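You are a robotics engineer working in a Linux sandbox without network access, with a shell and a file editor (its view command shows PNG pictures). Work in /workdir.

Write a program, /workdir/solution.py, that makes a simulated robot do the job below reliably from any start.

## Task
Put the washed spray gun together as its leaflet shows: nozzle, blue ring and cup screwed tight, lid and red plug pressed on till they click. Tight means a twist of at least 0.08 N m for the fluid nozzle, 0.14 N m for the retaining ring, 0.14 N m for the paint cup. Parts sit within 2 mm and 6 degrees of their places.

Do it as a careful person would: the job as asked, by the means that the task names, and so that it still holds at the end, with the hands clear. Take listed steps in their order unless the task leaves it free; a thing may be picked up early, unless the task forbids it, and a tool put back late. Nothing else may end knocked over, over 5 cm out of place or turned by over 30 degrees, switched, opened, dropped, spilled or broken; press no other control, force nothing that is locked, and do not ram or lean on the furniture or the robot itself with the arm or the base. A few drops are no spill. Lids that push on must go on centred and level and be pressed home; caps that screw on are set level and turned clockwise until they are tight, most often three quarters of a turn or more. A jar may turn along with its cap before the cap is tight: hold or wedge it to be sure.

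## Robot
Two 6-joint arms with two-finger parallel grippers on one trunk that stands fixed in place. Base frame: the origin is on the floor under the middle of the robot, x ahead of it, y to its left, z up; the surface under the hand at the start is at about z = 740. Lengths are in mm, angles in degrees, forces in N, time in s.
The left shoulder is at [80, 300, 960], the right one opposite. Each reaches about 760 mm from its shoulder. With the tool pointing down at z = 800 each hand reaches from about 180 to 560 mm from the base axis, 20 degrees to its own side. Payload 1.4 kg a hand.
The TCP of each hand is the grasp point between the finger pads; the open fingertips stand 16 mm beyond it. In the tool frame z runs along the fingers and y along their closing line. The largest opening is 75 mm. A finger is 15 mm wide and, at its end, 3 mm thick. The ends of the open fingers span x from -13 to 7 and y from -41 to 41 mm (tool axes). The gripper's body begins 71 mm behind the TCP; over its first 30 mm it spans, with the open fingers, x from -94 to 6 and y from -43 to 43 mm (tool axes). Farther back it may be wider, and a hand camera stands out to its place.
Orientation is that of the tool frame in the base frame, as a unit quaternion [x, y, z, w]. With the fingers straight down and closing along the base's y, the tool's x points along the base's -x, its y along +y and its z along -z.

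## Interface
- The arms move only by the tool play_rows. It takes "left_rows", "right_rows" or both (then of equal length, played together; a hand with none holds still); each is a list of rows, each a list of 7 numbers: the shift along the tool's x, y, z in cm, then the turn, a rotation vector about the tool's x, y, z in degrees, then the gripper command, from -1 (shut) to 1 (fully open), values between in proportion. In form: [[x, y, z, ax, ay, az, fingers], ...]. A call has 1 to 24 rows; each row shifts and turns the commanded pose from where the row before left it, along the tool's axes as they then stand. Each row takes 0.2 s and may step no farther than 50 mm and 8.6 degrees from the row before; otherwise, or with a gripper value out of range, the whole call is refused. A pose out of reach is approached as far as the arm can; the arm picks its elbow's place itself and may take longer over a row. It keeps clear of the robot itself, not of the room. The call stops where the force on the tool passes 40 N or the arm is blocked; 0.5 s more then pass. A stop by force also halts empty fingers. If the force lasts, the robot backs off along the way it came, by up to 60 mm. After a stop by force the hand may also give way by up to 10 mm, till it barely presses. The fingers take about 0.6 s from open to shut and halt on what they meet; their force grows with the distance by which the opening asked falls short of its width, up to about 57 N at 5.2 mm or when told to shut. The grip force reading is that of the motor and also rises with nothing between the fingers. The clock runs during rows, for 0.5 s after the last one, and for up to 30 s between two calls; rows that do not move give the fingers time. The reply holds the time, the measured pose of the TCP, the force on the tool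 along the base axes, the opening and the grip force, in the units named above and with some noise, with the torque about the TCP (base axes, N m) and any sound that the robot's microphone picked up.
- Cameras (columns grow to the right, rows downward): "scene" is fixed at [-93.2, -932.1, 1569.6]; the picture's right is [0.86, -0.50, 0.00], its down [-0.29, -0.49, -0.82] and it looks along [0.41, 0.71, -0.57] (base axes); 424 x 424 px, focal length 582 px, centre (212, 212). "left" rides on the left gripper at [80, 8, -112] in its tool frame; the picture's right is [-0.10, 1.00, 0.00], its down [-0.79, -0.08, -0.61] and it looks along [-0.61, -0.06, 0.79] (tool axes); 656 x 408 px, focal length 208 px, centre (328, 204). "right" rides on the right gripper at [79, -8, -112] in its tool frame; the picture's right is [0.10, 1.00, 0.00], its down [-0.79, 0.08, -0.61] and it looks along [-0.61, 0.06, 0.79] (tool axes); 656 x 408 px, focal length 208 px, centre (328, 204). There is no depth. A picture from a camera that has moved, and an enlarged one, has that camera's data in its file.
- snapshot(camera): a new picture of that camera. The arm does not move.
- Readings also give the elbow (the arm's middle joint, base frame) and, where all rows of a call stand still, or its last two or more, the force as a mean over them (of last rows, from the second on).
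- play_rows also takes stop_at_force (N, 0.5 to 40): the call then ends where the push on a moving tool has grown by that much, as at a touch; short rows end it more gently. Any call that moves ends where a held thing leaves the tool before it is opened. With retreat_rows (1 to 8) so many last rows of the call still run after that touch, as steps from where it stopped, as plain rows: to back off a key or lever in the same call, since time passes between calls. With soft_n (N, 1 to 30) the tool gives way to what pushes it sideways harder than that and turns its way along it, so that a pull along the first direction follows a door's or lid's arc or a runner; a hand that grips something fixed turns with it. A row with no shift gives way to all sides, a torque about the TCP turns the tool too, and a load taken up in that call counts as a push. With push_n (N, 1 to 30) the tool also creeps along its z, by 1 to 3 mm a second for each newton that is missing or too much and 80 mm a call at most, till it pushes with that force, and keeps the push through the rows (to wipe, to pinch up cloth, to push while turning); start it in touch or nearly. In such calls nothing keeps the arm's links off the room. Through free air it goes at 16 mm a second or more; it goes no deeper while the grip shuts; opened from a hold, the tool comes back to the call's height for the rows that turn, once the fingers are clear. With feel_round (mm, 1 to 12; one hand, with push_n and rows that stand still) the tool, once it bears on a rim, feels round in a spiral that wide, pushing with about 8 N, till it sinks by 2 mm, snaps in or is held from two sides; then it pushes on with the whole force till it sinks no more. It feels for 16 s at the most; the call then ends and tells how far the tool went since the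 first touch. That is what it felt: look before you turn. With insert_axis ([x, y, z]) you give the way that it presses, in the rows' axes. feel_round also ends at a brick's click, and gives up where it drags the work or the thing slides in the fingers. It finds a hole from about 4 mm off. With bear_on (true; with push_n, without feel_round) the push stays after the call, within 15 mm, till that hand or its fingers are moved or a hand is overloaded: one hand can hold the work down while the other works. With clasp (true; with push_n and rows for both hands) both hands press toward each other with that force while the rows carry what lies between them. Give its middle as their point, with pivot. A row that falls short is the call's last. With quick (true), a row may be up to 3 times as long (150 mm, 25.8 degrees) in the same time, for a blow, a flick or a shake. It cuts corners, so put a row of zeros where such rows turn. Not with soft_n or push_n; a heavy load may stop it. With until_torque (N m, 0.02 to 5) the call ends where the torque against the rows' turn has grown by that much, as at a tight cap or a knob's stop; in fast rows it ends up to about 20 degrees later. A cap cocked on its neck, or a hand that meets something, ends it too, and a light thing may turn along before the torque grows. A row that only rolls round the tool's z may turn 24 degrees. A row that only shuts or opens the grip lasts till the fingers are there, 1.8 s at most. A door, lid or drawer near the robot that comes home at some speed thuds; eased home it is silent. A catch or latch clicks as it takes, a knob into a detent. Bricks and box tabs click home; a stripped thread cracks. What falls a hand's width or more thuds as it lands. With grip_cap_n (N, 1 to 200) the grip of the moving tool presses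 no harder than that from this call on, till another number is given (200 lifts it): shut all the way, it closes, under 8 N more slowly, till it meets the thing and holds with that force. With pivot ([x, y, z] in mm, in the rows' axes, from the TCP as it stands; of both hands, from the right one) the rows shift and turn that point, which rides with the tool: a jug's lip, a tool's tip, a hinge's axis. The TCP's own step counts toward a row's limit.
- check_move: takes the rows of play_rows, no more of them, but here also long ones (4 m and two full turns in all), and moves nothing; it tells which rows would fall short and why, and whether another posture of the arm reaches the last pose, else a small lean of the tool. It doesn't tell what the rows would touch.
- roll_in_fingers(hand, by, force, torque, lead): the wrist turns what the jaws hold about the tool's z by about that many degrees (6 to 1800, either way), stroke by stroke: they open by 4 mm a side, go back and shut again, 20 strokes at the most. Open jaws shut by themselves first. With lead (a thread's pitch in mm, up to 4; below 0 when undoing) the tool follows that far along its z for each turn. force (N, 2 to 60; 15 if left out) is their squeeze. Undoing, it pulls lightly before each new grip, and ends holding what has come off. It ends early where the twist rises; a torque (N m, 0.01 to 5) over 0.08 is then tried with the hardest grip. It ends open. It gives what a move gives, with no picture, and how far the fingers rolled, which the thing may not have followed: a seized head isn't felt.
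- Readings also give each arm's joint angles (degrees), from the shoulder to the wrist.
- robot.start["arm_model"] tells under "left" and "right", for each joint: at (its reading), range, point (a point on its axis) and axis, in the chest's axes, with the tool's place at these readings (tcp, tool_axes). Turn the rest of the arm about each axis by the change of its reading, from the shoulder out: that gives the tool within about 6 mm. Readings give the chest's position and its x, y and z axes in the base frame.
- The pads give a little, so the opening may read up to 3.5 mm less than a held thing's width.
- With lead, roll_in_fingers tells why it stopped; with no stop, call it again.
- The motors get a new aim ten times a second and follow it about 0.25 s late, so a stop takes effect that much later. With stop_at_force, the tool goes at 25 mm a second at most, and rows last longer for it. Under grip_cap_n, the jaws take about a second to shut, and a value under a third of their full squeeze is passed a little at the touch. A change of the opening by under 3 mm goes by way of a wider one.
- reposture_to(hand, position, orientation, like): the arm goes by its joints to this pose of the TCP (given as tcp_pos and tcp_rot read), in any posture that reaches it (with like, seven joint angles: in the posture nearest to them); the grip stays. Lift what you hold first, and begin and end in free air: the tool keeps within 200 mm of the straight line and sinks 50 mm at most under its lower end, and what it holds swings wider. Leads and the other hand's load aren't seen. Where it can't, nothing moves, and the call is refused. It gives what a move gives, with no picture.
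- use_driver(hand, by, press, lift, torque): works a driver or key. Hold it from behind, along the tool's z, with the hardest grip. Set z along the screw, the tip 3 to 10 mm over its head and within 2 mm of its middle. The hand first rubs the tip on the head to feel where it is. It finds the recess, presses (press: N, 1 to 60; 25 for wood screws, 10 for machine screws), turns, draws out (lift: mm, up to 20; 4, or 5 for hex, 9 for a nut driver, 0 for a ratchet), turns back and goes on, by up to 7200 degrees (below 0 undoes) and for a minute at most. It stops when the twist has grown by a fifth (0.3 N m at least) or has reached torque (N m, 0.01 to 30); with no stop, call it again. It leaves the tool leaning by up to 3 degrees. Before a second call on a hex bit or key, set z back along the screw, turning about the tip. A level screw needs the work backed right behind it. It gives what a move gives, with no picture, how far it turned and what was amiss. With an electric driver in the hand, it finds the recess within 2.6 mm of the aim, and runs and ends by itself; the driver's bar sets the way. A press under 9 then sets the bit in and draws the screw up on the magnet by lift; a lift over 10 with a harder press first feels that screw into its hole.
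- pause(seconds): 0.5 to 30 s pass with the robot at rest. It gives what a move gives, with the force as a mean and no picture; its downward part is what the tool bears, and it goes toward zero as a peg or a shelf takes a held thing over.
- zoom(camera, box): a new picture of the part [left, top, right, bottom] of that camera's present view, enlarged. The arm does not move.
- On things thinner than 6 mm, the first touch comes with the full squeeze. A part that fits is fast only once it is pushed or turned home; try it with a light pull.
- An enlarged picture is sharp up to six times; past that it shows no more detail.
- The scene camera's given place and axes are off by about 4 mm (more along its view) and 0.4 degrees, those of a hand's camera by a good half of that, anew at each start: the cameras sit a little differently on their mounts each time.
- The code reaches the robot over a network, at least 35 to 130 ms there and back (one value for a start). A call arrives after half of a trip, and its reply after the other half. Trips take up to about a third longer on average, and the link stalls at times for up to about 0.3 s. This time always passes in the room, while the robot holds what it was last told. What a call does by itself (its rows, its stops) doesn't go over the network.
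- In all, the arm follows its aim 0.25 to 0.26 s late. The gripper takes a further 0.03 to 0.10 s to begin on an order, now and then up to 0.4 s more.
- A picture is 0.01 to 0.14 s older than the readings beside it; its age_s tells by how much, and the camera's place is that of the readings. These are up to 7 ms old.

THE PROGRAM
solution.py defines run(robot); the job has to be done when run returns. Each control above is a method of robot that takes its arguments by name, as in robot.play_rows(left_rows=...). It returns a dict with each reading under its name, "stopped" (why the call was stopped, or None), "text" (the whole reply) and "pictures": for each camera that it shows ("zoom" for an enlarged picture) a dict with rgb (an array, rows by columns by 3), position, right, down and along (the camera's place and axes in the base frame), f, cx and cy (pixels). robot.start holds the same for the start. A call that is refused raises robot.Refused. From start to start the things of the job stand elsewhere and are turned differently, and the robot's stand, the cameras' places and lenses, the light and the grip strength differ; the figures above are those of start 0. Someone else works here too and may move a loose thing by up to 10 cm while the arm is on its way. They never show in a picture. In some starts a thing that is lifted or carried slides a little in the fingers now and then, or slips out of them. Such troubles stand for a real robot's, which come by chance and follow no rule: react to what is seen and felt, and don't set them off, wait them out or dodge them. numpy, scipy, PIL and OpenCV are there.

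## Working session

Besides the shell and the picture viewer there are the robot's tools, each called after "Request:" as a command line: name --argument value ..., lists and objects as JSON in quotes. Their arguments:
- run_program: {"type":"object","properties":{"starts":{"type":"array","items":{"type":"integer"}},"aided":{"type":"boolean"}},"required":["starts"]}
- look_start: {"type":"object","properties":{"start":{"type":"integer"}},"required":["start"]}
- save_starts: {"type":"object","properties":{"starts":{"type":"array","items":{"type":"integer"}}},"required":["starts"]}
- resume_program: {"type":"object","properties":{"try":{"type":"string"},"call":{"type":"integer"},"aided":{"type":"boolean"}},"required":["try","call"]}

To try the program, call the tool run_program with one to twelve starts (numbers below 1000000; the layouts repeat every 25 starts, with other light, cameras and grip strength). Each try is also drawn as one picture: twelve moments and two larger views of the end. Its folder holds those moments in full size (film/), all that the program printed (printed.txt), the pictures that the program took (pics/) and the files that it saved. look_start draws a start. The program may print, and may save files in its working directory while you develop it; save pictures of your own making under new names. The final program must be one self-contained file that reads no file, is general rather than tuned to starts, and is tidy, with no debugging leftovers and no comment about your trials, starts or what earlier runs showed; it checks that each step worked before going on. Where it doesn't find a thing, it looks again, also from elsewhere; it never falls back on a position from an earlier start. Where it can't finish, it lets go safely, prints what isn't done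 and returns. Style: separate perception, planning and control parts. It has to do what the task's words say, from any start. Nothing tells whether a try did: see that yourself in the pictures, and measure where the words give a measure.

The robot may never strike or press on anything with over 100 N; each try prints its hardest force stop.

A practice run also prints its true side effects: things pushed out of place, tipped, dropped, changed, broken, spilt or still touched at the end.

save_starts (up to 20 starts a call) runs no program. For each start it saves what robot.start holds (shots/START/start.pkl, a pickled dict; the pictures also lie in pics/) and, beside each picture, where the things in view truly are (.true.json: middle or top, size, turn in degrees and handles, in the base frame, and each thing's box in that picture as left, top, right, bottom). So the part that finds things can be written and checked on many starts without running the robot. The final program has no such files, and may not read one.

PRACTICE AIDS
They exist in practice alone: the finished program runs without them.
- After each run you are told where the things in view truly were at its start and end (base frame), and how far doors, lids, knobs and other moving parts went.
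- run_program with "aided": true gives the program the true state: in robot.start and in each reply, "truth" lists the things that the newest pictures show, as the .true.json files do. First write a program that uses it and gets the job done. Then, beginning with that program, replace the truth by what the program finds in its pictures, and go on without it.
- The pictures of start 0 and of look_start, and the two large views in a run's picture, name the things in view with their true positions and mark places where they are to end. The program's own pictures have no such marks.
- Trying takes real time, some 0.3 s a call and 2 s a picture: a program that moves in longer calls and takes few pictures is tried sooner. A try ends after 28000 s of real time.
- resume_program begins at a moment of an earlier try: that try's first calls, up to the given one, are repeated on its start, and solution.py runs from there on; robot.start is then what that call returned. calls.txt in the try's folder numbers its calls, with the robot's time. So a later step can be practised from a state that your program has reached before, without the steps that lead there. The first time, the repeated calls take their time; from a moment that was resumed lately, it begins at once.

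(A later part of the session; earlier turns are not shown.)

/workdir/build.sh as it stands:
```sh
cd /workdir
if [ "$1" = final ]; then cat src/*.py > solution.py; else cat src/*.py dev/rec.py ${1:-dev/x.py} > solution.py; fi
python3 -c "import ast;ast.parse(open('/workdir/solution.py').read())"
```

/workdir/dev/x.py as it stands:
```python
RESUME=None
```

```bash
cd /workdir && cat src/b_calib.py src/c_table.py; cat dev/lib.py dev/summ.py dev/shots.py dev/ed.py dev/feas.py; ls runs | tail -20; df -h /workdir | tail -1
```

```text
# =====================================================================================
# Perception: calibration of the arms from their own pictures
# =====================================================================================

def level_features(view):
    """Features of a picture, found after redrawing it as a level camera facing the bench would see it."""
    f, size = 400.0, (650, 820)
    facing = turn([0, 35, 0]) @ np.array([[0, 0, 1], [-1, 0, 0], [0, -1, 0.0]])
    layers = np.dstack([cv2.cvtColor(view.rgb, cv2.COLOR_RGB2GRAY), 255 * np.uint8(~hand_mask(view, 6))])
    sift = cv2.SIFT_create(nfeatures=1200, contrastThreshold=0.015)
    level, descriptors = [], []
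    for corner in ((-size[0], -size[1] / 2), (0, -size[1] / 2)):       # half by half, which takes less memory
        plane = facing @ np.array([[1, 0, corner[0]], [0, 1, corner[1]], [0, 0, f]])
        grey, free = cv2.split(view.redraw(layers, plane, size, cv2.INTER_CUBIC))
        found = {k.pt: k for k in sift.detect(grey, cv2.erode(np.uint8(free > 127), np.ones((11, 11), np.uint8))) if 2.2 < k.size < 20}
        for k in found.values():
            k.angle = 0
        if found:
            keys, described = sift.compute(grey, list(found.values()))
            level += [np.add(k.pt, corner) - 0.25 for k in keys]
            descriptors += list(described)
    if len(level) < 20:
        return None
    rays = unit(np.c_[level, np.full(len(level), f)] @ facing.T)
    return np.array(level), view.project(view.camera.p + rays)[0], np.array(descriptors)


def match_tracks(views):
    """Sightings (view, point, u, v) of points that three or more views show."""
    features = [level_features(view) for view in views]
    parent = {}

    def root(key):
        while parent.setdefault(key, key) != key:
            parent[key] = key = parent[parent[key]]
        return key

    for i, a in enumerate(features):
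        for j, b in enumerate(features[:i]):
            if a is None or b is None:
                continue
            gap = (a[2] ** 2).sum(1)[:, None] + (b[2] ** 2).sum(1) - 2 * a[2] @ b[2].T
            best, second = np.partition(gap, 1, axis=1)[:, :2].T
            other = gap.argmin(1)
            mine = np.flatnonzero((best < 0.6 * second) & (best < 230 ** 2) & (gap.argmin(0)[other] == np.arange(len(gap))))
            for _ in range(3):      # one flat surface after another
                if len(mine) < 10:
                    break
                _, fits = cv2.findHomography(a[0][mine], b[0][other[mine]], cv2.RANSAC, 2.5)
                if fits is None or fits.sum() < 9:
                    break
                for k in mine[fits[:, 0] > 0]:
                    first, last = root((i, k)), root((j, other[k]))
                    parent[first] = last
                mine = mine[fits[:, 0] == 0]
    groups = {}
    for key in list(parent):
        groups.setdefault(root(key), []).append(key)
    tracks = [t for t in groups.values() if len(t) >= 3 and len({i for i, _ in t}) == len(t)]
    return np.array([(i, n, *features[i][1][k]) for n, track in enumerate(tracks) for i, k in track]).reshape(-1, 4)


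def meeting_points(origins, rays, index, count):
    """For each index, the point nearest to its rays; drawn gently to half a metre along them."""
    across = np.eye(3) * (1 + 1e-3) - rays[:, :, None] * rays[:, None, :]
    lhs, rhs = np.zeros((count, 3, 3)), np.zeros((count, 3))
    np.add.at(lhs, index, across)
    np.add.at(rhs, index, (across @ (origins + 500 * rays)[..., None])[..., 0])
    return np.linalg.solve(lhs, rhs[..., None])[..., 0]


def calibrate(models, views, sightings):
    """Fits the arm models to the sightings by bundle adjustment and puts the views in their true places.

    Returns the points and each sighting's miss in pixels.
    """
    seen_in, index, pixels = sightings[:, 0].astype(int), sightings[:, 1].astype(int), sightings[:, 2:]
    count, size = index.max() + 1, len(ArmModel.PRIOR)
    origins = np.array([v.camera.p for v in views])[seen_in]
    points = meeting_points(origins, np.array([views[i].rays(px) for i, px in zip(seen_in, pixels)]), index, count)
    prior = np.r_[ArmModel.PRIOR, ArmModel.PRIOR, np.zeros(6 * len(views))]
    spread = np.r_[ArmModel.SPREAD, ArmModel.SPREAD, np.tile([0.07, 0.03, 0.03, 0.04, 0.07, 0.07], len(views))]
    state = prior.copy()
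    f = np.array([v.f for v in views])[seen_in]
    centre = np.array([v.centre for v in views])[seen_in]
    rounds = 22
    for step in range(rounds + 1):
        link = np.zeros((6 * len(views), len(state)))       # camera motion per unknown
        for n, hand in enumerate(HANDS):
            models[hand].params = state[n * size:(n + 1) * size].copy()
        for i, view in enumerate(views):
            model, first, own = models[view.hand], HANDS.index(view.hand) * size, 2 * size + 6 * i
            posture = model.chain.posture(view.q + model.errors(view.q, view.slack) + state[own:own + 6])
            view.tool = posture.tool
            view.camera = view.tool @ model.mount()
            jac, last = posture.jacobian(view.camera.p), first + ArmModel.OF_JOINTS
            rows = link[6 * i:6 * i + 6]
            rows[:, own:own + 6] = jac
            rows[:, first:last] = jac @ model.error_basis(view.q, view.slack)
            rows[:3, last:last + 3] = rows[3:, last + 3:last + 6] = view.tool.R
        axes = np.array([v.camera.R for v in views])[seen_in]
        offset = points[index] - np.array([v.camera.p for v in views])[seen_in]
        local = np.einsum("nij,ni->nj", axes, offset)
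        depth = np.maximum(local[:, 2:], 20)
        miss = f[:, None] * local[:, :2] / depth + centre - pixels
        if step == rounds:
            return points, np.linalg.norm(miss, axis=1)
        weight = 1 / (1 + (miss ** 2).sum(1) / max(0.4, 25 * 0.7 ** step) ** 2) / max(0.35, 5 * 0.7 ** step) ** 2
        by_point = np.concatenate([np.tile(np.eye(2), (len(f), 1, 1)), -(local[:, :2] / depth)[..., None]], 2)
        by_point = (f[:, None] / depth)[..., None] * by_point @ axes.transpose(0, 2, 1)
        by_camera = np.concatenate([-by_point, by_point @ skew(offset) * RAD], 2)
        wp, wc = (j.transpose(0, 2, 1) * weight[:, None, None] for j in (by_point, by_camera))
        h_point, g_point = np.tile(np.eye(3) * 2e-5, (count, 1, 1)), np.zeros((count, 3))
        h_camera, g_camera = np.zeros((len(views), 6, len(views), 6)), np.zeros((len(views), 6))
        mixed = np.zeros((len(views), 6, count, 3))
        np.add.at(h_point, index, wp @ by_point)
        np.add.at(g_point, index, (wp @ miss[..., None])[..., 0])
        np.add.at(h_camera, (seen_in, slice(None), seen_in), wc @ by_camera)
        np.add.at(g_camera, seen_in, (wc @ miss[..., None])[..., 0])
        mixed[seen_in, :, index] = wc @ by_point
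        mixed = mixed.reshape(-1, count, 3)
        inverse = np.linalg.inv(h_point)
        through = np.einsum("cpi,pij->cpj", mixed, inverse).reshape(len(mixed), -1)
        reduced = h_camera.reshape(len(mixed), -1) - through @ mixed.reshape(len(mixed), -1).T
        pull = spread ** -2.0
        pull[2 * size:] /= 1 + (state[2 * size:] / (2.5 * spread[2 * size:])) ** 2      # a lone odd view counts little
        gradient = link.T @ (g_camera.ravel() - through @ g_point.ravel()) + (state - prior) * pull
        change = -np.linalg.solve(link.T @ reduced @ link + np.diag(pull), gradient)
        state += change
        points = points - (inverse @ (g_point + np.einsum("cpi,c->pi", mixed, link @ change))[..., None])[..., 0]


def firm_points(views, sightings, points, misses):
    """The points whose places the sightings fix to a few millimetres."""
    index = sightings[:, 1].astype(int)
    offsets = points[index] - np.array([view.camera.p for view in views])[sightings[:, 0].astype(int)]
    rays, weights = unit(offsets), (misses < 1) * (views[0].f / 0.3) ** 2 / (offsets ** 2).sum(1)
    information = np.zeros((len(points), 3, 3))
    np.add.at(information, index, (np.eye(3) - rays[:, :, None] * rays[:, None]) * weights[:, None, None])
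    return points[(np.linalg.eigvalsh(information)[:, 0] > 3.0 ** -2) & (np.bincount(index, misses > 1) < 0.2 * np.bincount(index))]


# =====================================================================================
# Perception: the table top
# =====================================================================================

class Grid:
    """Level cells over the part of the bench that the arms can reach."""

    def __init__(self, cell, x=(230, 800), y=(-480, 480)):
        self.cell, self.origin = cell, np.array([x[0], y[0]], float)
        self.shape = int(np.ptp(x) / cell), int(np.ptp(y) / cell)
        self.places = self.place(np.dstack(np.indices(self.shape)))

    def place(self, index):
        return self.origin + self.cell * np.asarray(index, float)

    def lay(self, view, image, z):
        """What a picture of the view shows at the cells at this height; zero where it shows nothing."""
        corner = np.array([*self.origin, z]) - view.camera.p
        return view.redraw(image, np.array([[0, self.cell, 0], [self.cell, 0, 0], corner]).T, self.shape[::-1])


def tones(rgb):
    """Colours as logarithms: red against green, blue against green, and brightness."""
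    red, green, blue = np.moveaxis(np.log(rgb.astype(np.float32) + 8), -1, 0)
    return np.stack([red - green, blue - green, (red + green + blue) / 3], -1)


class Palette:
    """How one camera renders colours: grey is taken from its own hand, the brightness from the table."""

    def __init__(self, views, table):
        grid = Grid(8, x=(280, 620), y=(-350, 350))
        laid = np.vstack([grid.lay(v, np.dstack([tones(v.rgb), np.float32(~hand_mask(v, 5))]), table).reshape(-1, 4) for v in views])
        samples = laid[laid[:, 3] > 0.99, :3]
        usual = np.median(samples, 0)
        for _ in range(5):
            usual = np.median(samples[(np.abs(samples - usual) < [0.1, 0.1, 0.5]).all(1)], 0)
        hand = np.vstack([v.rgb[hand_mask(v, 0)] for v in views[::3]])
        grey = np.median(tones(hand[hand.mean(1) > np.median(hand)]), 0)
        self.zero = np.array([grey[0], grey[1], usual[2]], np.float32)
        self.table = usual - self.zero

    def tones(self, view):
        return tones(view.rgb) - self.zero


def fit_table(views, palettes, guess):
    """The plane on which the grain of the table agrees between the views: its height at the origin, and its two slopes."""
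    grid, tile = Grid(2, x=(260, 700), y=(-400, 400)), 20
    grains = []
    for view in views:
        colours = palettes[view.hand].tones(view)
        like = (np.abs(cv2.GaussianBlur(colours, (0, 0), 1) - palettes[view.hand].table) < [0.15, 0.15, 0.5]).all(2)
        bare = cv2.erode(np.float32(like & ~hand_mask(view, 5)), np.ones((5, 5)))
        grains.append(np.dstack([colours[..., 2], bare]))
    heights, agreement = guess + np.arange(-30, 31, 2.0), []
    for z in heights:
        total = squares = count = 0
        for view, grain in zip(views, grains):
            shade, bare = cv2.split(grid.lay(view, grain, z))
            bare = np.float32(bare > 0.99)
            smooth = cv2.GaussianBlur(shade * bare, (0, 0), 3) / (cv2.GaussianBlur(bare, (0, 0), 3) + 1e-3)
            fine = np.tanh((shade - smooth) * bare / 0.03)
            total, squares, count = total + fine, squares + fine ** 2, count + bare
        agreement.append(cv2.resize((total ** 2 - squares) / (count * (count - 1) + 20), None, fx=1 / tile, fy=1 / tile, interpolation=cv2.INTER_AREA).ravel())
    agreement = np.array(agreement)
    best = np.clip(agreement.argmax(0), 1, len(heights) - 2)
    below, here, above = (agreement[best + k, np.arange(len(best))] for k in (-1, 0, 1))
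    sharpness = np.maximum(2 * here - below - above, 1e-6)
    z = heights[best] + np.clip((above - below) / sharpness, -1, 1)
    terms = np.c_[np.ones(len(z)), grid.places[tile // 2::tile, tile // 2::tile].reshape(-1, 2)]
    plane = np.array([np.median(z), 0, 0])
    for scale in (8, 5, 3, 2, 1.5, 1, 1):
        weight = np.sqrt(np.minimum(sharpness, np.median(sharpness))) / (1 + ((z - terms @ plane) / scale) ** 2)
        plane = np.linalg.lstsq(terms * weight[:, None], z * weight, rcond=None)[0]
    return plane


def levelling(plane, pivot):
    """The turn about a point of the table that makes the table level, and the table's height then."""
    point = np.array([*pivot, plane[0] + plane[1:] @ pivot])
    normal = unit([-plane[1], -plane[2], 1])
    return upright(np.zeros(3)).turned(np.cross(normal, UP) / RAD, point), point[2]
import glob,pickle,json,os,sys,time
_ns=globals()
for _f in sorted(glob.glob('/workdir/src/*.py')): exec(compile(open(_f).read(),_f,'exec'),_ns)
from PIL import Image
np.set_printoptions(precision=2,suppress=True,linewidth=200)
sys.path.insert(0,'/workdir/dev')
from mont import mont
def lastrun(): return sorted(glob.glob('/workdir/runs/*'))[-1]
def rundir(n):
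    n=str(n).split('_');return glob.glob(f'/workdir/runs/{int(n[0]):03d}_'+(f'start{n[1]}' if len(n)>1 else '*'))[0]
def truth(s):
    T={}
    for c in ('scene','left','right'):
        d=json.load(open(f'/workdir/shots/{s}/pics/000_{c}.true.json'))
        for t in (d if isinstance(d,list) else d['things']): T[t['name']]=t
    return T
def loadrun(n,imgs=True):
    run=rundir(n);D=pickle.load(open(run+'/log.pkl','rb'));fs=[f for f in sorted(glob.glob(run+'/pics/*.png'),key=lambda f:int(os.path.basename(f).split('_')[0])) if not os.path.basename(f).startswith('000_')]
    fs=fs[len(fs)-len(D['views']):];V=[]
    for d,f in zip(D['views'],fs):
        v=View(np.array(Image.open(f).convert('RGB')) if imgs else None,d['f'],d['centre'],d['hand'],d['q'],d['slack'],d['opening'],Pose(*d['tool']),Pose(*d['camera']));v.file=f;v.call=d['call'];V.append(v)
    return D,V
def draw(v,bodies,others=(),col=(255,0,255),up=1,crop=None):
    im=cv2.resize(v.rgb,None,fx=up,fy=up,interpolation=cv2.INTER_CUBIC)
    for b in bodies:
        _,px,_=seen_outline(v,b,.7,[o for o in list(others)+list(bodies) if o is not b])
        for p in (px+.5)*up-.5: cv2.circle(im,tuple(np.round(p*16).astype(int).tolist()),16,col,-1,cv2.LINE_AA,4)
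    if crop:
        c,d=v.project(bodies[0].middle);r=crop*v.f/d*up;c=c*up
        im=cv2.warpAffine(im,np.array([[1,0,r-c[0]],[0,1,r-c[1]]]),(int(2*r),int(2*r)))
    return im
NAMES={'gasket':'head gasket','baffle':'air baffle','nozzle':'fluid nozzle','air cap':'air cap','ring':'retaining ring','filter':'stick filter','cup':'paint cup','strainer':'paint strainer','lid':'cup lid','plug':'vent plug'}
def survey(s,level=True):
    D,V=loadrun(f'24_{s}');C=pickle.load(open(f'/workdir/cache/cal{s}.pkl','rb'))
    for v,c in zip(V,C['views']): v.tool,v.camera=Pose(*c[:2]),Pose(*c[2:])
    if level:
        T=pickle.load(open(f'/workdir/cache/tab{s}.pkl','rb'));st=C['stand']=Pose(*T['stand']);C['table']=T['table'];C['X']=st.out(C['X']);C['P']={}
        for h in HANDS: C['P'][h]=p=Palette.__new__(Palette);vars(p).update(T['P'][h])
        for v in V: v.tool,v.camera=st@v.tool,st@v.camera
    return V,C
def truepos(s):
    T=truth(s);return {n:np.array([*T[m]['centre'][:2],T[m]['foot_top_z'][0]]) for n,m in NAMES.items() if m in T}
import sys,glob,re
for r in sorted(glob.glob(f'/workdir/runs/{int(sys.argv[1]):03d}_*'),key=lambda r:int(re.findall(r'\d+',r)[-1])):
    try: L=open(r+'/log.txt').read().split('\n')
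    except Exception: print(r,'no log');continue
    print('==',r.split('/')[-1],[l for l in L if ' END ' in l][-1:][0][:18] if any(' END ' in l for l in L) else 'no end')
    for l in L:
        if re.search(r'TROUBLE|EVENT|Error|>> (?!stopped in row \d+ \(\w+ hand\): the torque|heard: snap)',l): print('   ',re.sub(' +',' ',l)[:150])
import sys,glob;sys.path.insert(0,'/workdir/dev')
from mont import mont
n=sys.argv[1].split('_');run=glob.glob(f'/workdir/runs/{int(n[0]):03d}_'+(f'start{n[1]}' if len(n)>1 else '*'))[0]
want=[]
for x in sys.argv[2].split(','):
    a=x.split('-');want+=range(int(a[0]),int(a[-1])+1)
fs=[f for c in want for f in glob.glob(run+f'/shot{c:04d}.jpg')];a=[int(x) for x in sys.argv[3:]]+[None]*2
mont(fs,a[0] or 4,a[1] or 400,lab=False);print(len(fs))
def sub(f,a,b):
    f='/workdir/'+(f if '/' in f else 'src/'+f);s=open(f).read();assert s.count(a)==1,(f,a,s.count(a));open(f,'w').write(s.replace(a,b))
def span(f,a,b,new):
    f='/workdir/'+(f if '/' in f else 'src/'+f);s=open(f).read();assert s.count(a)==1,(f,a,s.count(a));i=s.index(a);j=len(s) if b is None else s.index(b,i+1);open(f,'w').write(s[:i]+new+s[j:])
import sys;sys.path.insert(0,'/workdir/dev')
from lib import *
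AL=pickle.load(open('/workdir/cache/align.pkl','rb'))
def job(s,wrist=None):
    T=truepos(s);TT=truth(s);al=Pose(*AL[s]).inverse()
    class R: start=pickle.load(open(rundir(f'24_{s}')+'/mark_surveyed.pkl','rb'))['start']
    J=Job(R);b=J.bench;C=pickle.load(open(f'/workdir/cache/cal{s}.pkl','rb'))
    for a in J.mover.arms:
        a.model.params[3:6]=C['params'][a.hand][3:6];a.model.params[1]=-.8
        if wrist is not None: a.model.params[3]=wrist
    b.places={'head':Body(HEAD,upright([475,-60,921])),'inlet':Body(INLET,upright([475,-145,868.5]))}
    for n in PARTS: b.loose[n]=Body(PARTS[n].shape,upright(T[n],TT[NAMES[n]]['yaw']+30*(n=='nozzle')))
    obs=[Obstacle(al@Pose(p,r),h) for p,r,h in pickle.load(open(f'/workdir/cache/obs{s}.pkl','rb'))]
    for o in obs:
        for n,h in (('gasket',8),('filter',22),('plug',12),('cup',22)):
            if Room([o]).distance(b.loose[n].pose.p[None])[0]<0: o.half=np.r_[o.half[:2],h/2];o.pose.p[2]=b.table+h/2
    b.clutter=obs;return J
if __name__=='__main__':
  w=None if sys.argv[1]=='-' else float(sys.argv[1])
  for s in map(int,sys.argv[2:]):
    J=job(s,w);b=J.bench;J.mover.rest=lambda a:None;line='';t=time.time()
    for n,part in PARTS.items():
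        F=J.fitter(n);ok=F.choose_grasp(b.loose[n]);g=F.grasp
        line+=' %s '%n[:4]+('%s%d/%d/%d[%d]'%(F.arm.hand[0],g.take,g.lean,g.put,np.ptp(g.span)) if g else 'NONE%s'%b.loose[n].pose.p[:2])
        del b.loose[n];b.fitted[n]=Body(part.shape,upright(F.seat))
        if part.fit=='screw' and s==0: line+=str(np.round(Planner(J.mover.arms[1],b.obstacles(n)).best_turning(part,F.seat,45)))
    print(s,line,round(time.time()-t),flush=True)
028_start3
029_start3
030_start3
031_start3
032_start3
033_start0
033_start1
033_start3
034_start10
034_start11
034_start2
034_start25
034_start26
034_start28
034_start4
034_start5
034_start6
034_start7
034_start8
034_start9
/dev/vda        252G  2.6G   79G   4% /
```

```bash
cd /workdir && sh build.sh && wc solution.py && free -m
```

```text
  2450  14531 126004 solution.py
               total        used        free      shared  buff/cache   available
Mem:            3984         371        3300          13         536        3613
Swap:              0           0           0
```

View /workdir/start0/pics/000_scene.png

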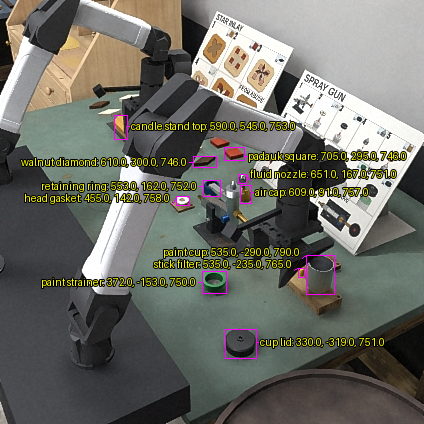

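Request:
run_program --starts '[1,2,4,6,7,8,10,28]' --aided true

```text
start 1: the program ran to its end; ended at 1402 s after 916 calls; force stops 0; side effects: none; picture: runs/035_start1/film.png
truly, at the start (base frame, mm): head gasket middle [455.0, 142.0, 758.0], turned -90.0 degrees; air baffle middle [381.0, 163.0, 744.0], turned -104.0 degrees; air cap middle [569.0, 129.0, 757.0], turned -80.0 degrees; stick filter middle [535.0, -235.0, 765.0], turned -90.0 degrees; paint strainer middle [331.0, -219.0, 750.0], turned -86.0 degrees; fluid nozzle middle [511.0, 225.0, 751.0], turned -83.0 degrees; retaining ring middle [605.0, 232.0, 752.0], turned -81.0 degrees; paint cup middle [535.0, -290.0, 790.0], turned -90.0 degrees; cup lid middle [360.0, -335.0, 751.0], turned -95.0 degrees; vent plug middle [620.0, -225.0, 755.0], turned -90.0 degrees; holly diamond middle [500.0, 300.0, 746.0], turned -7.0 degrees; walnut diamond middle [495.0, 370.0, 746.0], turned 5.0 degrees; walnut diamond middle [610.0, 300.0, 746.0], turned 3.0 degrees; holly diamond middle [605.0, 370.0, 746.0], turned -4.0 degrees; padauk square middle [705.0, 295.0, 746.0], turned -95.0 degrees; candle stand top middle [590.0, 545.0, 753.0], turned -90.0 degrees
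truly, at the end (base frame, mm): air cap middle [475.0, -60.0, 930.0], turned -90.0 degrees; retaining ring middle [475.0, -60.0, 908.0], turned -115.0 degrees; paint cup middle [475.0, -145.0, 899.0], turned -84.0 degrees; cup lid middle [475.0, -145.0, 946.0], turned -68.0 degrees; vent plug middle [475.0, -145.0, 960.0], turned -80.0 degrees; walnut diamond middle [495.0, 370.0, 746.0], turned 5.0 degrees; holly diamond middle [500.0, 300.0, 746.0], turned -7.0 degrees; holly diamond middle [605.0, 370.0, 746.0], turned -4.0 degrees; walnut diamond middle [610.0, 300.0, 746.0], turned 3.0 degrees; candle stand top middle [590.0, 545.0, 753.0], turned -90.0 degrees
strainer: the strainer is not where it was
done 10

start 2: the program ran to its end; ended at 1247 s after 811 calls; force stops 0; side effects: none; picture: runs/035_start2/film.png
truly, at the start (base frame, mm): head gasket middle [455.0, 142.0, 758.0], turned -90.0 degrees; air baffle middle [342.0, 75.0, 744.0], turned -121.0 degrees; air cap middle [520.0, 122.0, 757.0], turned -121.0 degrees; stick filter middle [535.0, -235.0, 765.0], turned -90.0 degrees; paint strainer middle [411.0, -245.0, 750.0], turned -89.0 degrees; fluid nozzle middle [523.0, 252.0, 751.0], turned -90.0 degrees; retaining ring middle [608.0, 123.0, 752.0], turned -123.0 degrees; paint cup middle [535.0, -290.0, 790.0], turned -90.0 degrees; cup lid middle [331.0, -303.0, 751.0], turned -83.0 degrees; vent plug middle [620.0, -225.0, 755.0], turned -90.0 degrees; holly diamond middle [500.0, 300.0, 746.0], turned -7.0 degrees; walnut diamond middle [495.0, 370.0, 746.0], turned 5.0 degrees; walnut diamond middle [610.0, 300.0, 746.0], turned 3.0 degrees; holly diamond middle [605.0, 370.0, 746.0], turned -4.0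 degrees; padauk square middle [705.0, 295.0, 746.0], turned -95.0 degrees; candle stand top middle [590.0, 545.0, 753.0], turned -90.0 degrees
truly, at the end (base frame, mm): air cap middle [475.0, -60.0, 930.0], turned -90.0 degrees; retaining ring middle [475.0, -60.0, 908.0], turned -136.0 degrees; paint cup middle [475.0, -145.0, 899.0], turned -83.0 degrees; cup lid middle [475.0, -145.0, 946.0], turned -61.0 degrees; vent plug middle [475.0, -145.0, 960.0], turned -83.0 degrees; walnut diamond middle [495.0, 370.0, 746.0], turned 5.0 degrees; holly diamond middle [500.0, 300.0, 746.0], turned -7.0 degrees; holly diamond middle [605.0, 370.0, 746.0], turned -4.0 degrees; walnut diamond middle [610.0, 300.0, 746.0], turned 3.0 degrees; candle stand top middle [590.0, 545.0, 753.0], turned -90.0 degrees
done 10

start 4: the program ran to its end; ended at 1577 s after 945 calls; force stops 0; side effects: none; picture: runs/035_start4/film.png
truly, at the start (base frame, mm): head gasket middle [455.0, 142.0, 758.0], turned -90.0 degrees; air baffle middle [348.0, 183.0, 744.0], turned -57.0 degrees; air cap middle [605.0, 106.0, 757.0], turned -63.0 degrees; stick filter middle [535.0, -235.0, 765.0], turned -90.0 degrees; paint strainer middle [421.0, -142.0, 750.0], turned -103.0 degrees; fluid nozzle middle [599.0, 182.0, 751.0], turned -74.0 degrees; retaining ring middle [522.0, 114.0, 752.0], turned -119.0 degrees; paint cup middle [535.0, -290.0, 790.0], turned -90.0 degrees; cup lid middle [384.0, -254.0, 751.0], turned -95.0 degrees; vent plug middle [620.0, -225.0, 755.0], turned -90.0 degrees; holly diamond middle [500.0, 300.0, 746.0], turned -7.0 degrees; walnut diamond middle [495.0, 370.0, 746.0], turned 5.0 degrees; walnut diamond middle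 [610.0, 300.0, 746.0], turned 3.0 degrees; holly diamond middle [605.0, 370.0, 746.0], turned -4.0 degrees; padauk square middle [705.0, 295.0, 746.0], turned -95.0 degrees; candle stand top middle [590.0, 545.0, 753.0], turned -90.0 degrees
truly, at the end (base frame, mm): air cap middle [476.0, -60.0, 930.0], turned -89.0 degrees; stick filter middle [475.0, -145.0, 871.0], turned -69.0 degrees; paint strainer middle [421.0, -142.0, 750.0], turned -103.0 degrees; retaining ring middle [475.0, -60.0, 908.0], turned -108.0 degrees; paint cup middle [535.0, -291.0, 790.0], turned -90.0 degrees; cup lid middle [384.0, -254.0, 751.0], turned -95.0 degrees; vent plug middle [620.0, -225.0, 755.0], turned -90.0 degrees; walnut diamond middle [495.0, 370.0, 746.0], turned 5.0 degrees; holly diamond middle [500.0, 300.0, 746.0], turned -7.0 degrees; holly diamond middle [605.0, 370.0, 746.0], turned -4.0 degrees; walnut diamond middle [610.0, 300.0, 746.0], turned 3.0 degrees; candle stand top middle [590.0, 545.0, 753.0], turned -90.0 degrees
cup: it is not to be seen
cup: it is not to be seen
cup: it is not to be seen
cup: the cup is not where it was
cup: it is not to be seen
cup: it is not to be seen
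done 6

start 6: the program ran to its end; ended at 1339 s after 882 calls; force stops 0; side effects: none; picture: runs/035_start6/film.png
truly, at the start (base frame, mm): head gasket middle [455.0, 142.0, 758.0], turned -90.0 degrees; air baffle middle [402.0, 216.0, 744.0], turned -77.0 degrees; air cap middle [533.0, 145.0, 757.0], turned -76.0 degrees; stick filter middle [535.0, -235.0, 765.0], turned -90.0 degrees; paint strainer middle [419.0, -193.0, 750.0], turned -87.0 degrees; fluid nozzle middle [401.0, 138.0, 751.0], turned -88.0 degrees; retaining ring middle [659.0, 169.0, 752.0], turned -87.0 degrees; paint cup middle [535.0, -290.0, 790.0], turned -90.0 degrees; cup lid middle [319.0, -276.0, 751.0], turned -94.0 degrees; vent plug middle [620.0, -225.0, 755.0], turned -90.0 degrees; holly diamond middle [500.0, 300.0, 746.0], turned -7.0 degrees; walnut diamond middle [495.0, 370.0, 746.0], turned 5.0 degrees; walnut diamond middle [610.0, 300.0, 746.0], turned 3.0 degrees; holly diamond middle [605.0, 370.0, 746.0], turned -4.0 degrees; padauk square middle [705.0, 295.0, 746.0], turned -95.0 degrees; candle stand top middle [590.0, 545.0, 753.0], turned -90.0 degrees
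truly, at the end (base frame, mm): air baffle middle [475.0, -60.0, 908.0], turned -81.0 degrees; air cap middle [475.0, -61.0, 930.0], turned -91.0 degrees; retaining ring middle [475.0, -60.0, 908.0], turned -130.0 degrees; paint cup middle [475.0, -145.0, 899.0], turned -85.0 degrees; cup lid middle [475.0, -145.0, 946.0], turned -81.0 degrees; vent plug middle [475.0, -145.0, 960.0], turned -80.0 degrees; walnut diamond middle [495.0, 370.0, 746.0], turned 5.0 degrees; holly diamond middle [500.0, 300.0, 746.0], turned -7.0 degrees; holly diamond middle [605.0, 370.0, 746.0], turned -4.0 degrees; walnut diamond middle [610.0, 300.0, 746.0], turned 3.0 degrees; candle stand top middle [590.0, 545.0, 753.0], turned -90.0 degrees
cup: the cup does not go on
cup: the cup does not go on
done 10

start 7: the program ran to its end; ended at 1123 s after 730 calls; force stops 0; side effects: none; picture: runs/035_start7/film.png
truly, at the start (base frame, mm): head gasket middle [455.0, 142.0, 758.0], turned -90.0 degrees; air baffle middle [327.0, 80.0, 744.0], turned -64.0 degrees; air cap middle [571.0, 16.0, 757.0], turned -118.0 degrees; stick filter middle [535.0, -235.0, 765.0], turned -90.0 degrees; paint strainer middle [336.0, -120.0, 750.0], turned -83.0 degrees; fluid nozzle middle [638.0, 217.0, 751.0], turned -57.0 degrees; retaining ring middle [533.0, 119.0, 752.0], turned -99.0 degrees; paint cup middle [535.0, -290.0, 790.0], turned -90.0 degrees; cup lid middle [334.0, -257.0, 751.0], turned -64.0 degrees; vent plug middle [620.0, -225.0, 755.0], turned -90.0 degrees; holly diamond middle [500.0, 300.0, 746.0], turned -7.0 degrees; walnut diamond middle [495.0, 370.0, 746.0], turned 5.0 degrees; walnut diamond middle [610.0, 300.0, 746.0], turned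 3.0 degrees; holly diamond middle [605.0, 370.0, 746.0], turned -4.0 degrees; padauk square middle [705.0, 295.0, 746.0], turned -95.0 degrees; candle stand top middle [590.0, 545.0, 753.0], turned -90.0 degrees
truly, at the end (base frame, mm): air cap middle [475.0, -59.0, 930.0], turned -88.0 degrees; fluid nozzle middle [475.0, -60.0, 925.0], turned -71.0 degrees; retaining ring middle [475.0, -60.0, 908.0], turned -87.0 degrees; paint cup middle [475.0, -145.0, 899.0], turned -85.0 degrees; cup lid middle [475.0, -145.0, 946.0], turned -53.0 degrees; vent plug middle [475.0, -145.0, 960.0], turned -79.0 degrees; walnut diamond middle [495.0, 370.0, 746.0], turned 5.0 degrees; holly diamond middle [500.0, 300.0, 746.0], turned -7.0 degrees; holly diamond middle [605.0, 370.0, 746.0], turned -4.0 degrees; walnut diamond middle [610.0, 300.0, 746.0], turned 3.0 degrees; candle stand top middle [590.0, 545.0, 753.0], turned -90.0 degrees
done 10

start 8: the program ran to its end; ended at 1338 s after 934 calls; force stops 0; side effects: none; picture: runs/035_start8/film.png
truly, at the start (base frame, mm): head gasket middle [455.0, 142.0, 758.0], turned -90.0 degrees; air baffle middle [534.0, 171.0, 744.0], turned -119.0 degrees; air cap middle [640.0, 114.0, 757.0], turned -98.0 degrees; stick filter middle [535.0, -235.0, 765.0], turned -90.0 degrees; paint strainer middle [446.0, -241.0, 750.0], turned -56.0 degrees; fluid nozzle middle [644.0, 211.0, 751.0], turned -116.0 degrees; retaining ring middle [555.0, 106.0, 752.0], turned -73.0 degrees; paint cup middle [535.0, -290.0, 790.0], turned -90.0 degrees; cup lid middle [439.0, -341.0, 751.0], turned -93.0 degrees; vent plug middle [620.0, -225.0, 755.0], turned -90.0 degrees; holly diamond middle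 [500.0, 300.0, 746.0], turned -7.0 degrees; walnut diamond middle [495.0, 370.0, 746.0], turned 5.0 degrees; walnut diamond middle [610.0, 300.0, 746.0], turned 3.0 degrees; holly diamond middle [605.0, 370.0, 746.0], turned -4.0 degrees; padauk square middle [705.0, 295.0, 746.0], turned -95.0 degrees; candle stand top middle [590.0, 545.0, 753.0], turned -90.0 degrees
truly, at the end (base frame, mm): air cap middle [475.0, -60.0, 930.0], turned -90.0 degrees; retaining ring middle [475.0, -60.0, 908.0], turned -104.0 degrees; paint cup middle [475.0, -145.0, 899.0], turned -87.0 degrees; cup lid middle [475.0, -145.0, 946.0], turned -65.0 degrees; vent plug middle [475.0, -145.0, 961.0], turned -84.0 degrees; walnut diamond middle [495.0, 370.0, 746.0], turned 5.0 degrees; holly diamond middle [500.0, 300.0, 746.0], turned -7.0 degrees; holly diamond middle [605.0, 370.0, 746.0], turned -4.0 degrees; walnut diamond middle [610.0, 300.0, 746.0], turned 3.0 degrees; candle stand top middle [590.0, 545.0, 753.0], turned -90.0 degrees
strainer: the strainer is not where it was
done 10

start 10: the program ran to its end; ended at 1403 s after 924 calls; force stops 0; side effects: none; picture: runs/035_start10/film.png
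truly, at the start (base frame, mm): head gasket middle [455.0, 142.0, 758.0], turned -90.0 degrees; air baffle middle [515.0, 227.0, 744.0], turned -74.0 degrees; air cap middle [645.0, 102.0, 757.0], turned -126.0 degrees; stick filter middle [535.0, -235.0, 765.0], turned -90.0 degrees; paint strainer middle [406.0, -243.0, 750.0], turned -80.0 degrees; fluid nozzle middle [384.0, 234.0, 751.0], turned -129.0 degrees; retaining ring middle [577.0, 223.0, 752.0], turned -82.0 degrees; paint cup middle [535.0, -290.0, 790.0], turned -90.0 degrees; cup lid middle [442.0, -325.0, 751.0], turned -79.0 degrees; vent plug middle [620.0, -225.0, 755.0], turned -90.0 degrees; holly diamond middle [500.0, 300.0, 746.0], turned -7.0 degrees; walnut diamond middle [495.0, 370.0, 746.0], turned 5.0 degrees; walnut diamond middle [610.0, 300.0, 746.0], turned 3.0 degrees; holly diamond middle [605.0, 370.0, 746.0], turned -4.0 degrees; padauk square middle [705.0, 295.0, 746.0], turned -95.0 degrees; candle stand top middle [590.0, 545.0, 753.0], turned -90.0 degrees
truly, at the end (base frame, mm): air cap middle [474.0, -60.0, 930.0], turned -94.0 degrees; fluid nozzle middle [475.0, -60.0, 925.0], turned -131.0 degrees; retaining ring middle [475.0, -60.0, 908.0], turned -114.0 degrees; paint cup middle [475.0, -145.0, 898.0], turned -71.0 degrees; cup lid middle [475.0, -145.0, 946.0], turned -55.0 degrees; vent plug middle [475.0, -145.0, 960.0], turned -78.0 degrees; walnut diamond middle [495.0, 370.0, 746.0], turned 5.0 degrees; holly diamond middle [500.0, 300.0, 746.0], turned -7.0 degrees; holly diamond middle [605.0, 370.0, 746.0], turned -4.0 degrees; walnut diamond middle [610.0, 300.0, 746.0], turned 3.0 degrees; candle stand top middle [590.0, 545.0, 753.0], turned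 -90.0 degrees
filter: the filter is not where it was
done 10

start 28: the program ran to its end; ended at 1268 s after 771 calls; force stops 0; side effects: none; picture: runs/035_start28/film.png
truly, at the start (base frame, mm): head gasket middle [455.0, 142.0, 758.0], turned -90.0 degrees; air baffle middle [424.0, 82.0, 744.0], turned -81.0 degrees; air cap middle [565.0, 119.0, 757.0], turned -128.0 degrees; stick filter middle [535.0, -235.0, 765.0], turned -90.0 degrees; paint strainer middle [409.0, -179.0, 750.0], turned -114.0 degrees; fluid nozzle middle [506.0, 139.0, 751.0], turned -119.0 degrees; retaining ring middle [714.0, 126.0, 752.0], turned -115.0 degrees; paint cup middle [535.0, -290.0, 790.0], turned -90.0 degrees; cup lid middle [333.0, -321.0, 751.0], turned -63.0 degrees; vent plug middle [620.0, -225.0, 755.0], turned -90.0 degrees; holly diamond middle [500.0, 300.0, 746.0], turned -7.0 degrees; walnut diamond middle [495.0, 370.0, 746.0], turned 5.0 degrees; walnut diamond middle [610.0, 300.0, 746.0], turned 3.0 degrees; holly diamond middle [605.0, 370.0, 746.0], turned -4.0 degrees; padauk square middle [705.0, 295.0, 746.0], turned -95.0 degrees; candle stand top middle [590.0, 545.0, 753.0], turned -90.0 degrees
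truly, at the end (base frame, mm): head gasket middle [475.0, -60.0, 902.0], turned -109.0 degrees; air baffle middle [475.0, -60.0, 908.0], turned -89.0 degrees; air cap middle [475.0, -60.0, 930.0], turned -89.0 degrees; stick filter middle [535.0, -235.0, 765.0], turned -90.0 degrees; paint strainer middle [409.0, -179.0, 750.0], turned -114.0 degrees; retaining ring middle [714.0, 126.0, 752.0], turned -115.0 degrees; paint cup middle [535.0, -290.0, 790.0], turned -90.0 degrees; cup lid middle [333.0, -321.0, 751.0], turned -63.0 degrees; vent plug middle [620.0, -225.0, 755.0], turned -90.0 degrees; walnut diamond middle [495.0, 370.0, 746.0], turned 5.0 degrees; holly diamond middle [500.0, 300.0, 746.0], turned -7.0 degrees; holly diamond middle [605.0, 370.0, 746.0], turned -4.0 degrees; walnut diamond middle [610.0, 300.0, 746.0], turned 3.0 degrees; candle stand top middle [590.0, 545.0, 753.0], turned -90.0 degrees
ring: it is not to be seen
ring: it is not to be seen
ring: it is not to be seen
ring: it is not to be seen
ring: it is not to be seen
ring: it is not to be seen
done 4
```

```bash
cd /workdir && python3 dev/summ.py 35
```

```text
== 035_start1  916 END cpu 121 [
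     721 !! TROUBLE strainer the strainer is not where it was
== 035_start2  811 END cpu 116 [
     88 >> right hand out of reach, approached as far as the arm can: row 5 (row 5: the arm would meet the robot's body; short by 14.0 mm and 1.0 degrees)
== 035_start4  945 END cpu 136 [
     574 !! TROUBLE cup it is not to be seen
     651 !! TROUBLE cup it is not to be seen
     727 !! TROUBLE cup it is not to be seen
     793 !! TROUBLE cup the cup is not where it was
     869 !! TROUBLE cup it is not to be seen
     944 !! TROUBLE cup it is not to be seen
== 035_start6  882 END cpu 125 [
     571 !! TROUBLE cup the cup does not go on
     645 !! TROUBLE cup the cup does not go on
     793 >> right hand out of reach, approached as far as the arm can: row 8 (row 8: the arm would meet the robot's body; short by 7.0 mm and 1.0 degrees)
== 035_start7  730 END cpu 107 [
== 035_start8  934 END cpu 124 [
     727 !! TROUBLE strainer the strainer is not where it was
     928 >> heard: pop
== 035_start10  924 END cpu 127 [
     241 EVENT slip ['TRUE 475 -60 914 y50 t0']
     241 >> stopped in row 4 (right hand): the held thing left the tool
     423 !! TROUBLE filter the filter is not where it was
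== 035_start28  771 END cpu 113 [
     400 !! TROUBLE ring it is not to be seen
     476 !! TROUBLE ring it is not to be seen
     550 !! TROUBLE ring it is not to be seen
     624 !! TROUBLE ring it is not to be seen
     700 !! TROUBLE ring it is not to be seen
     770 !! TROUBLE ring it is not to be seen
```

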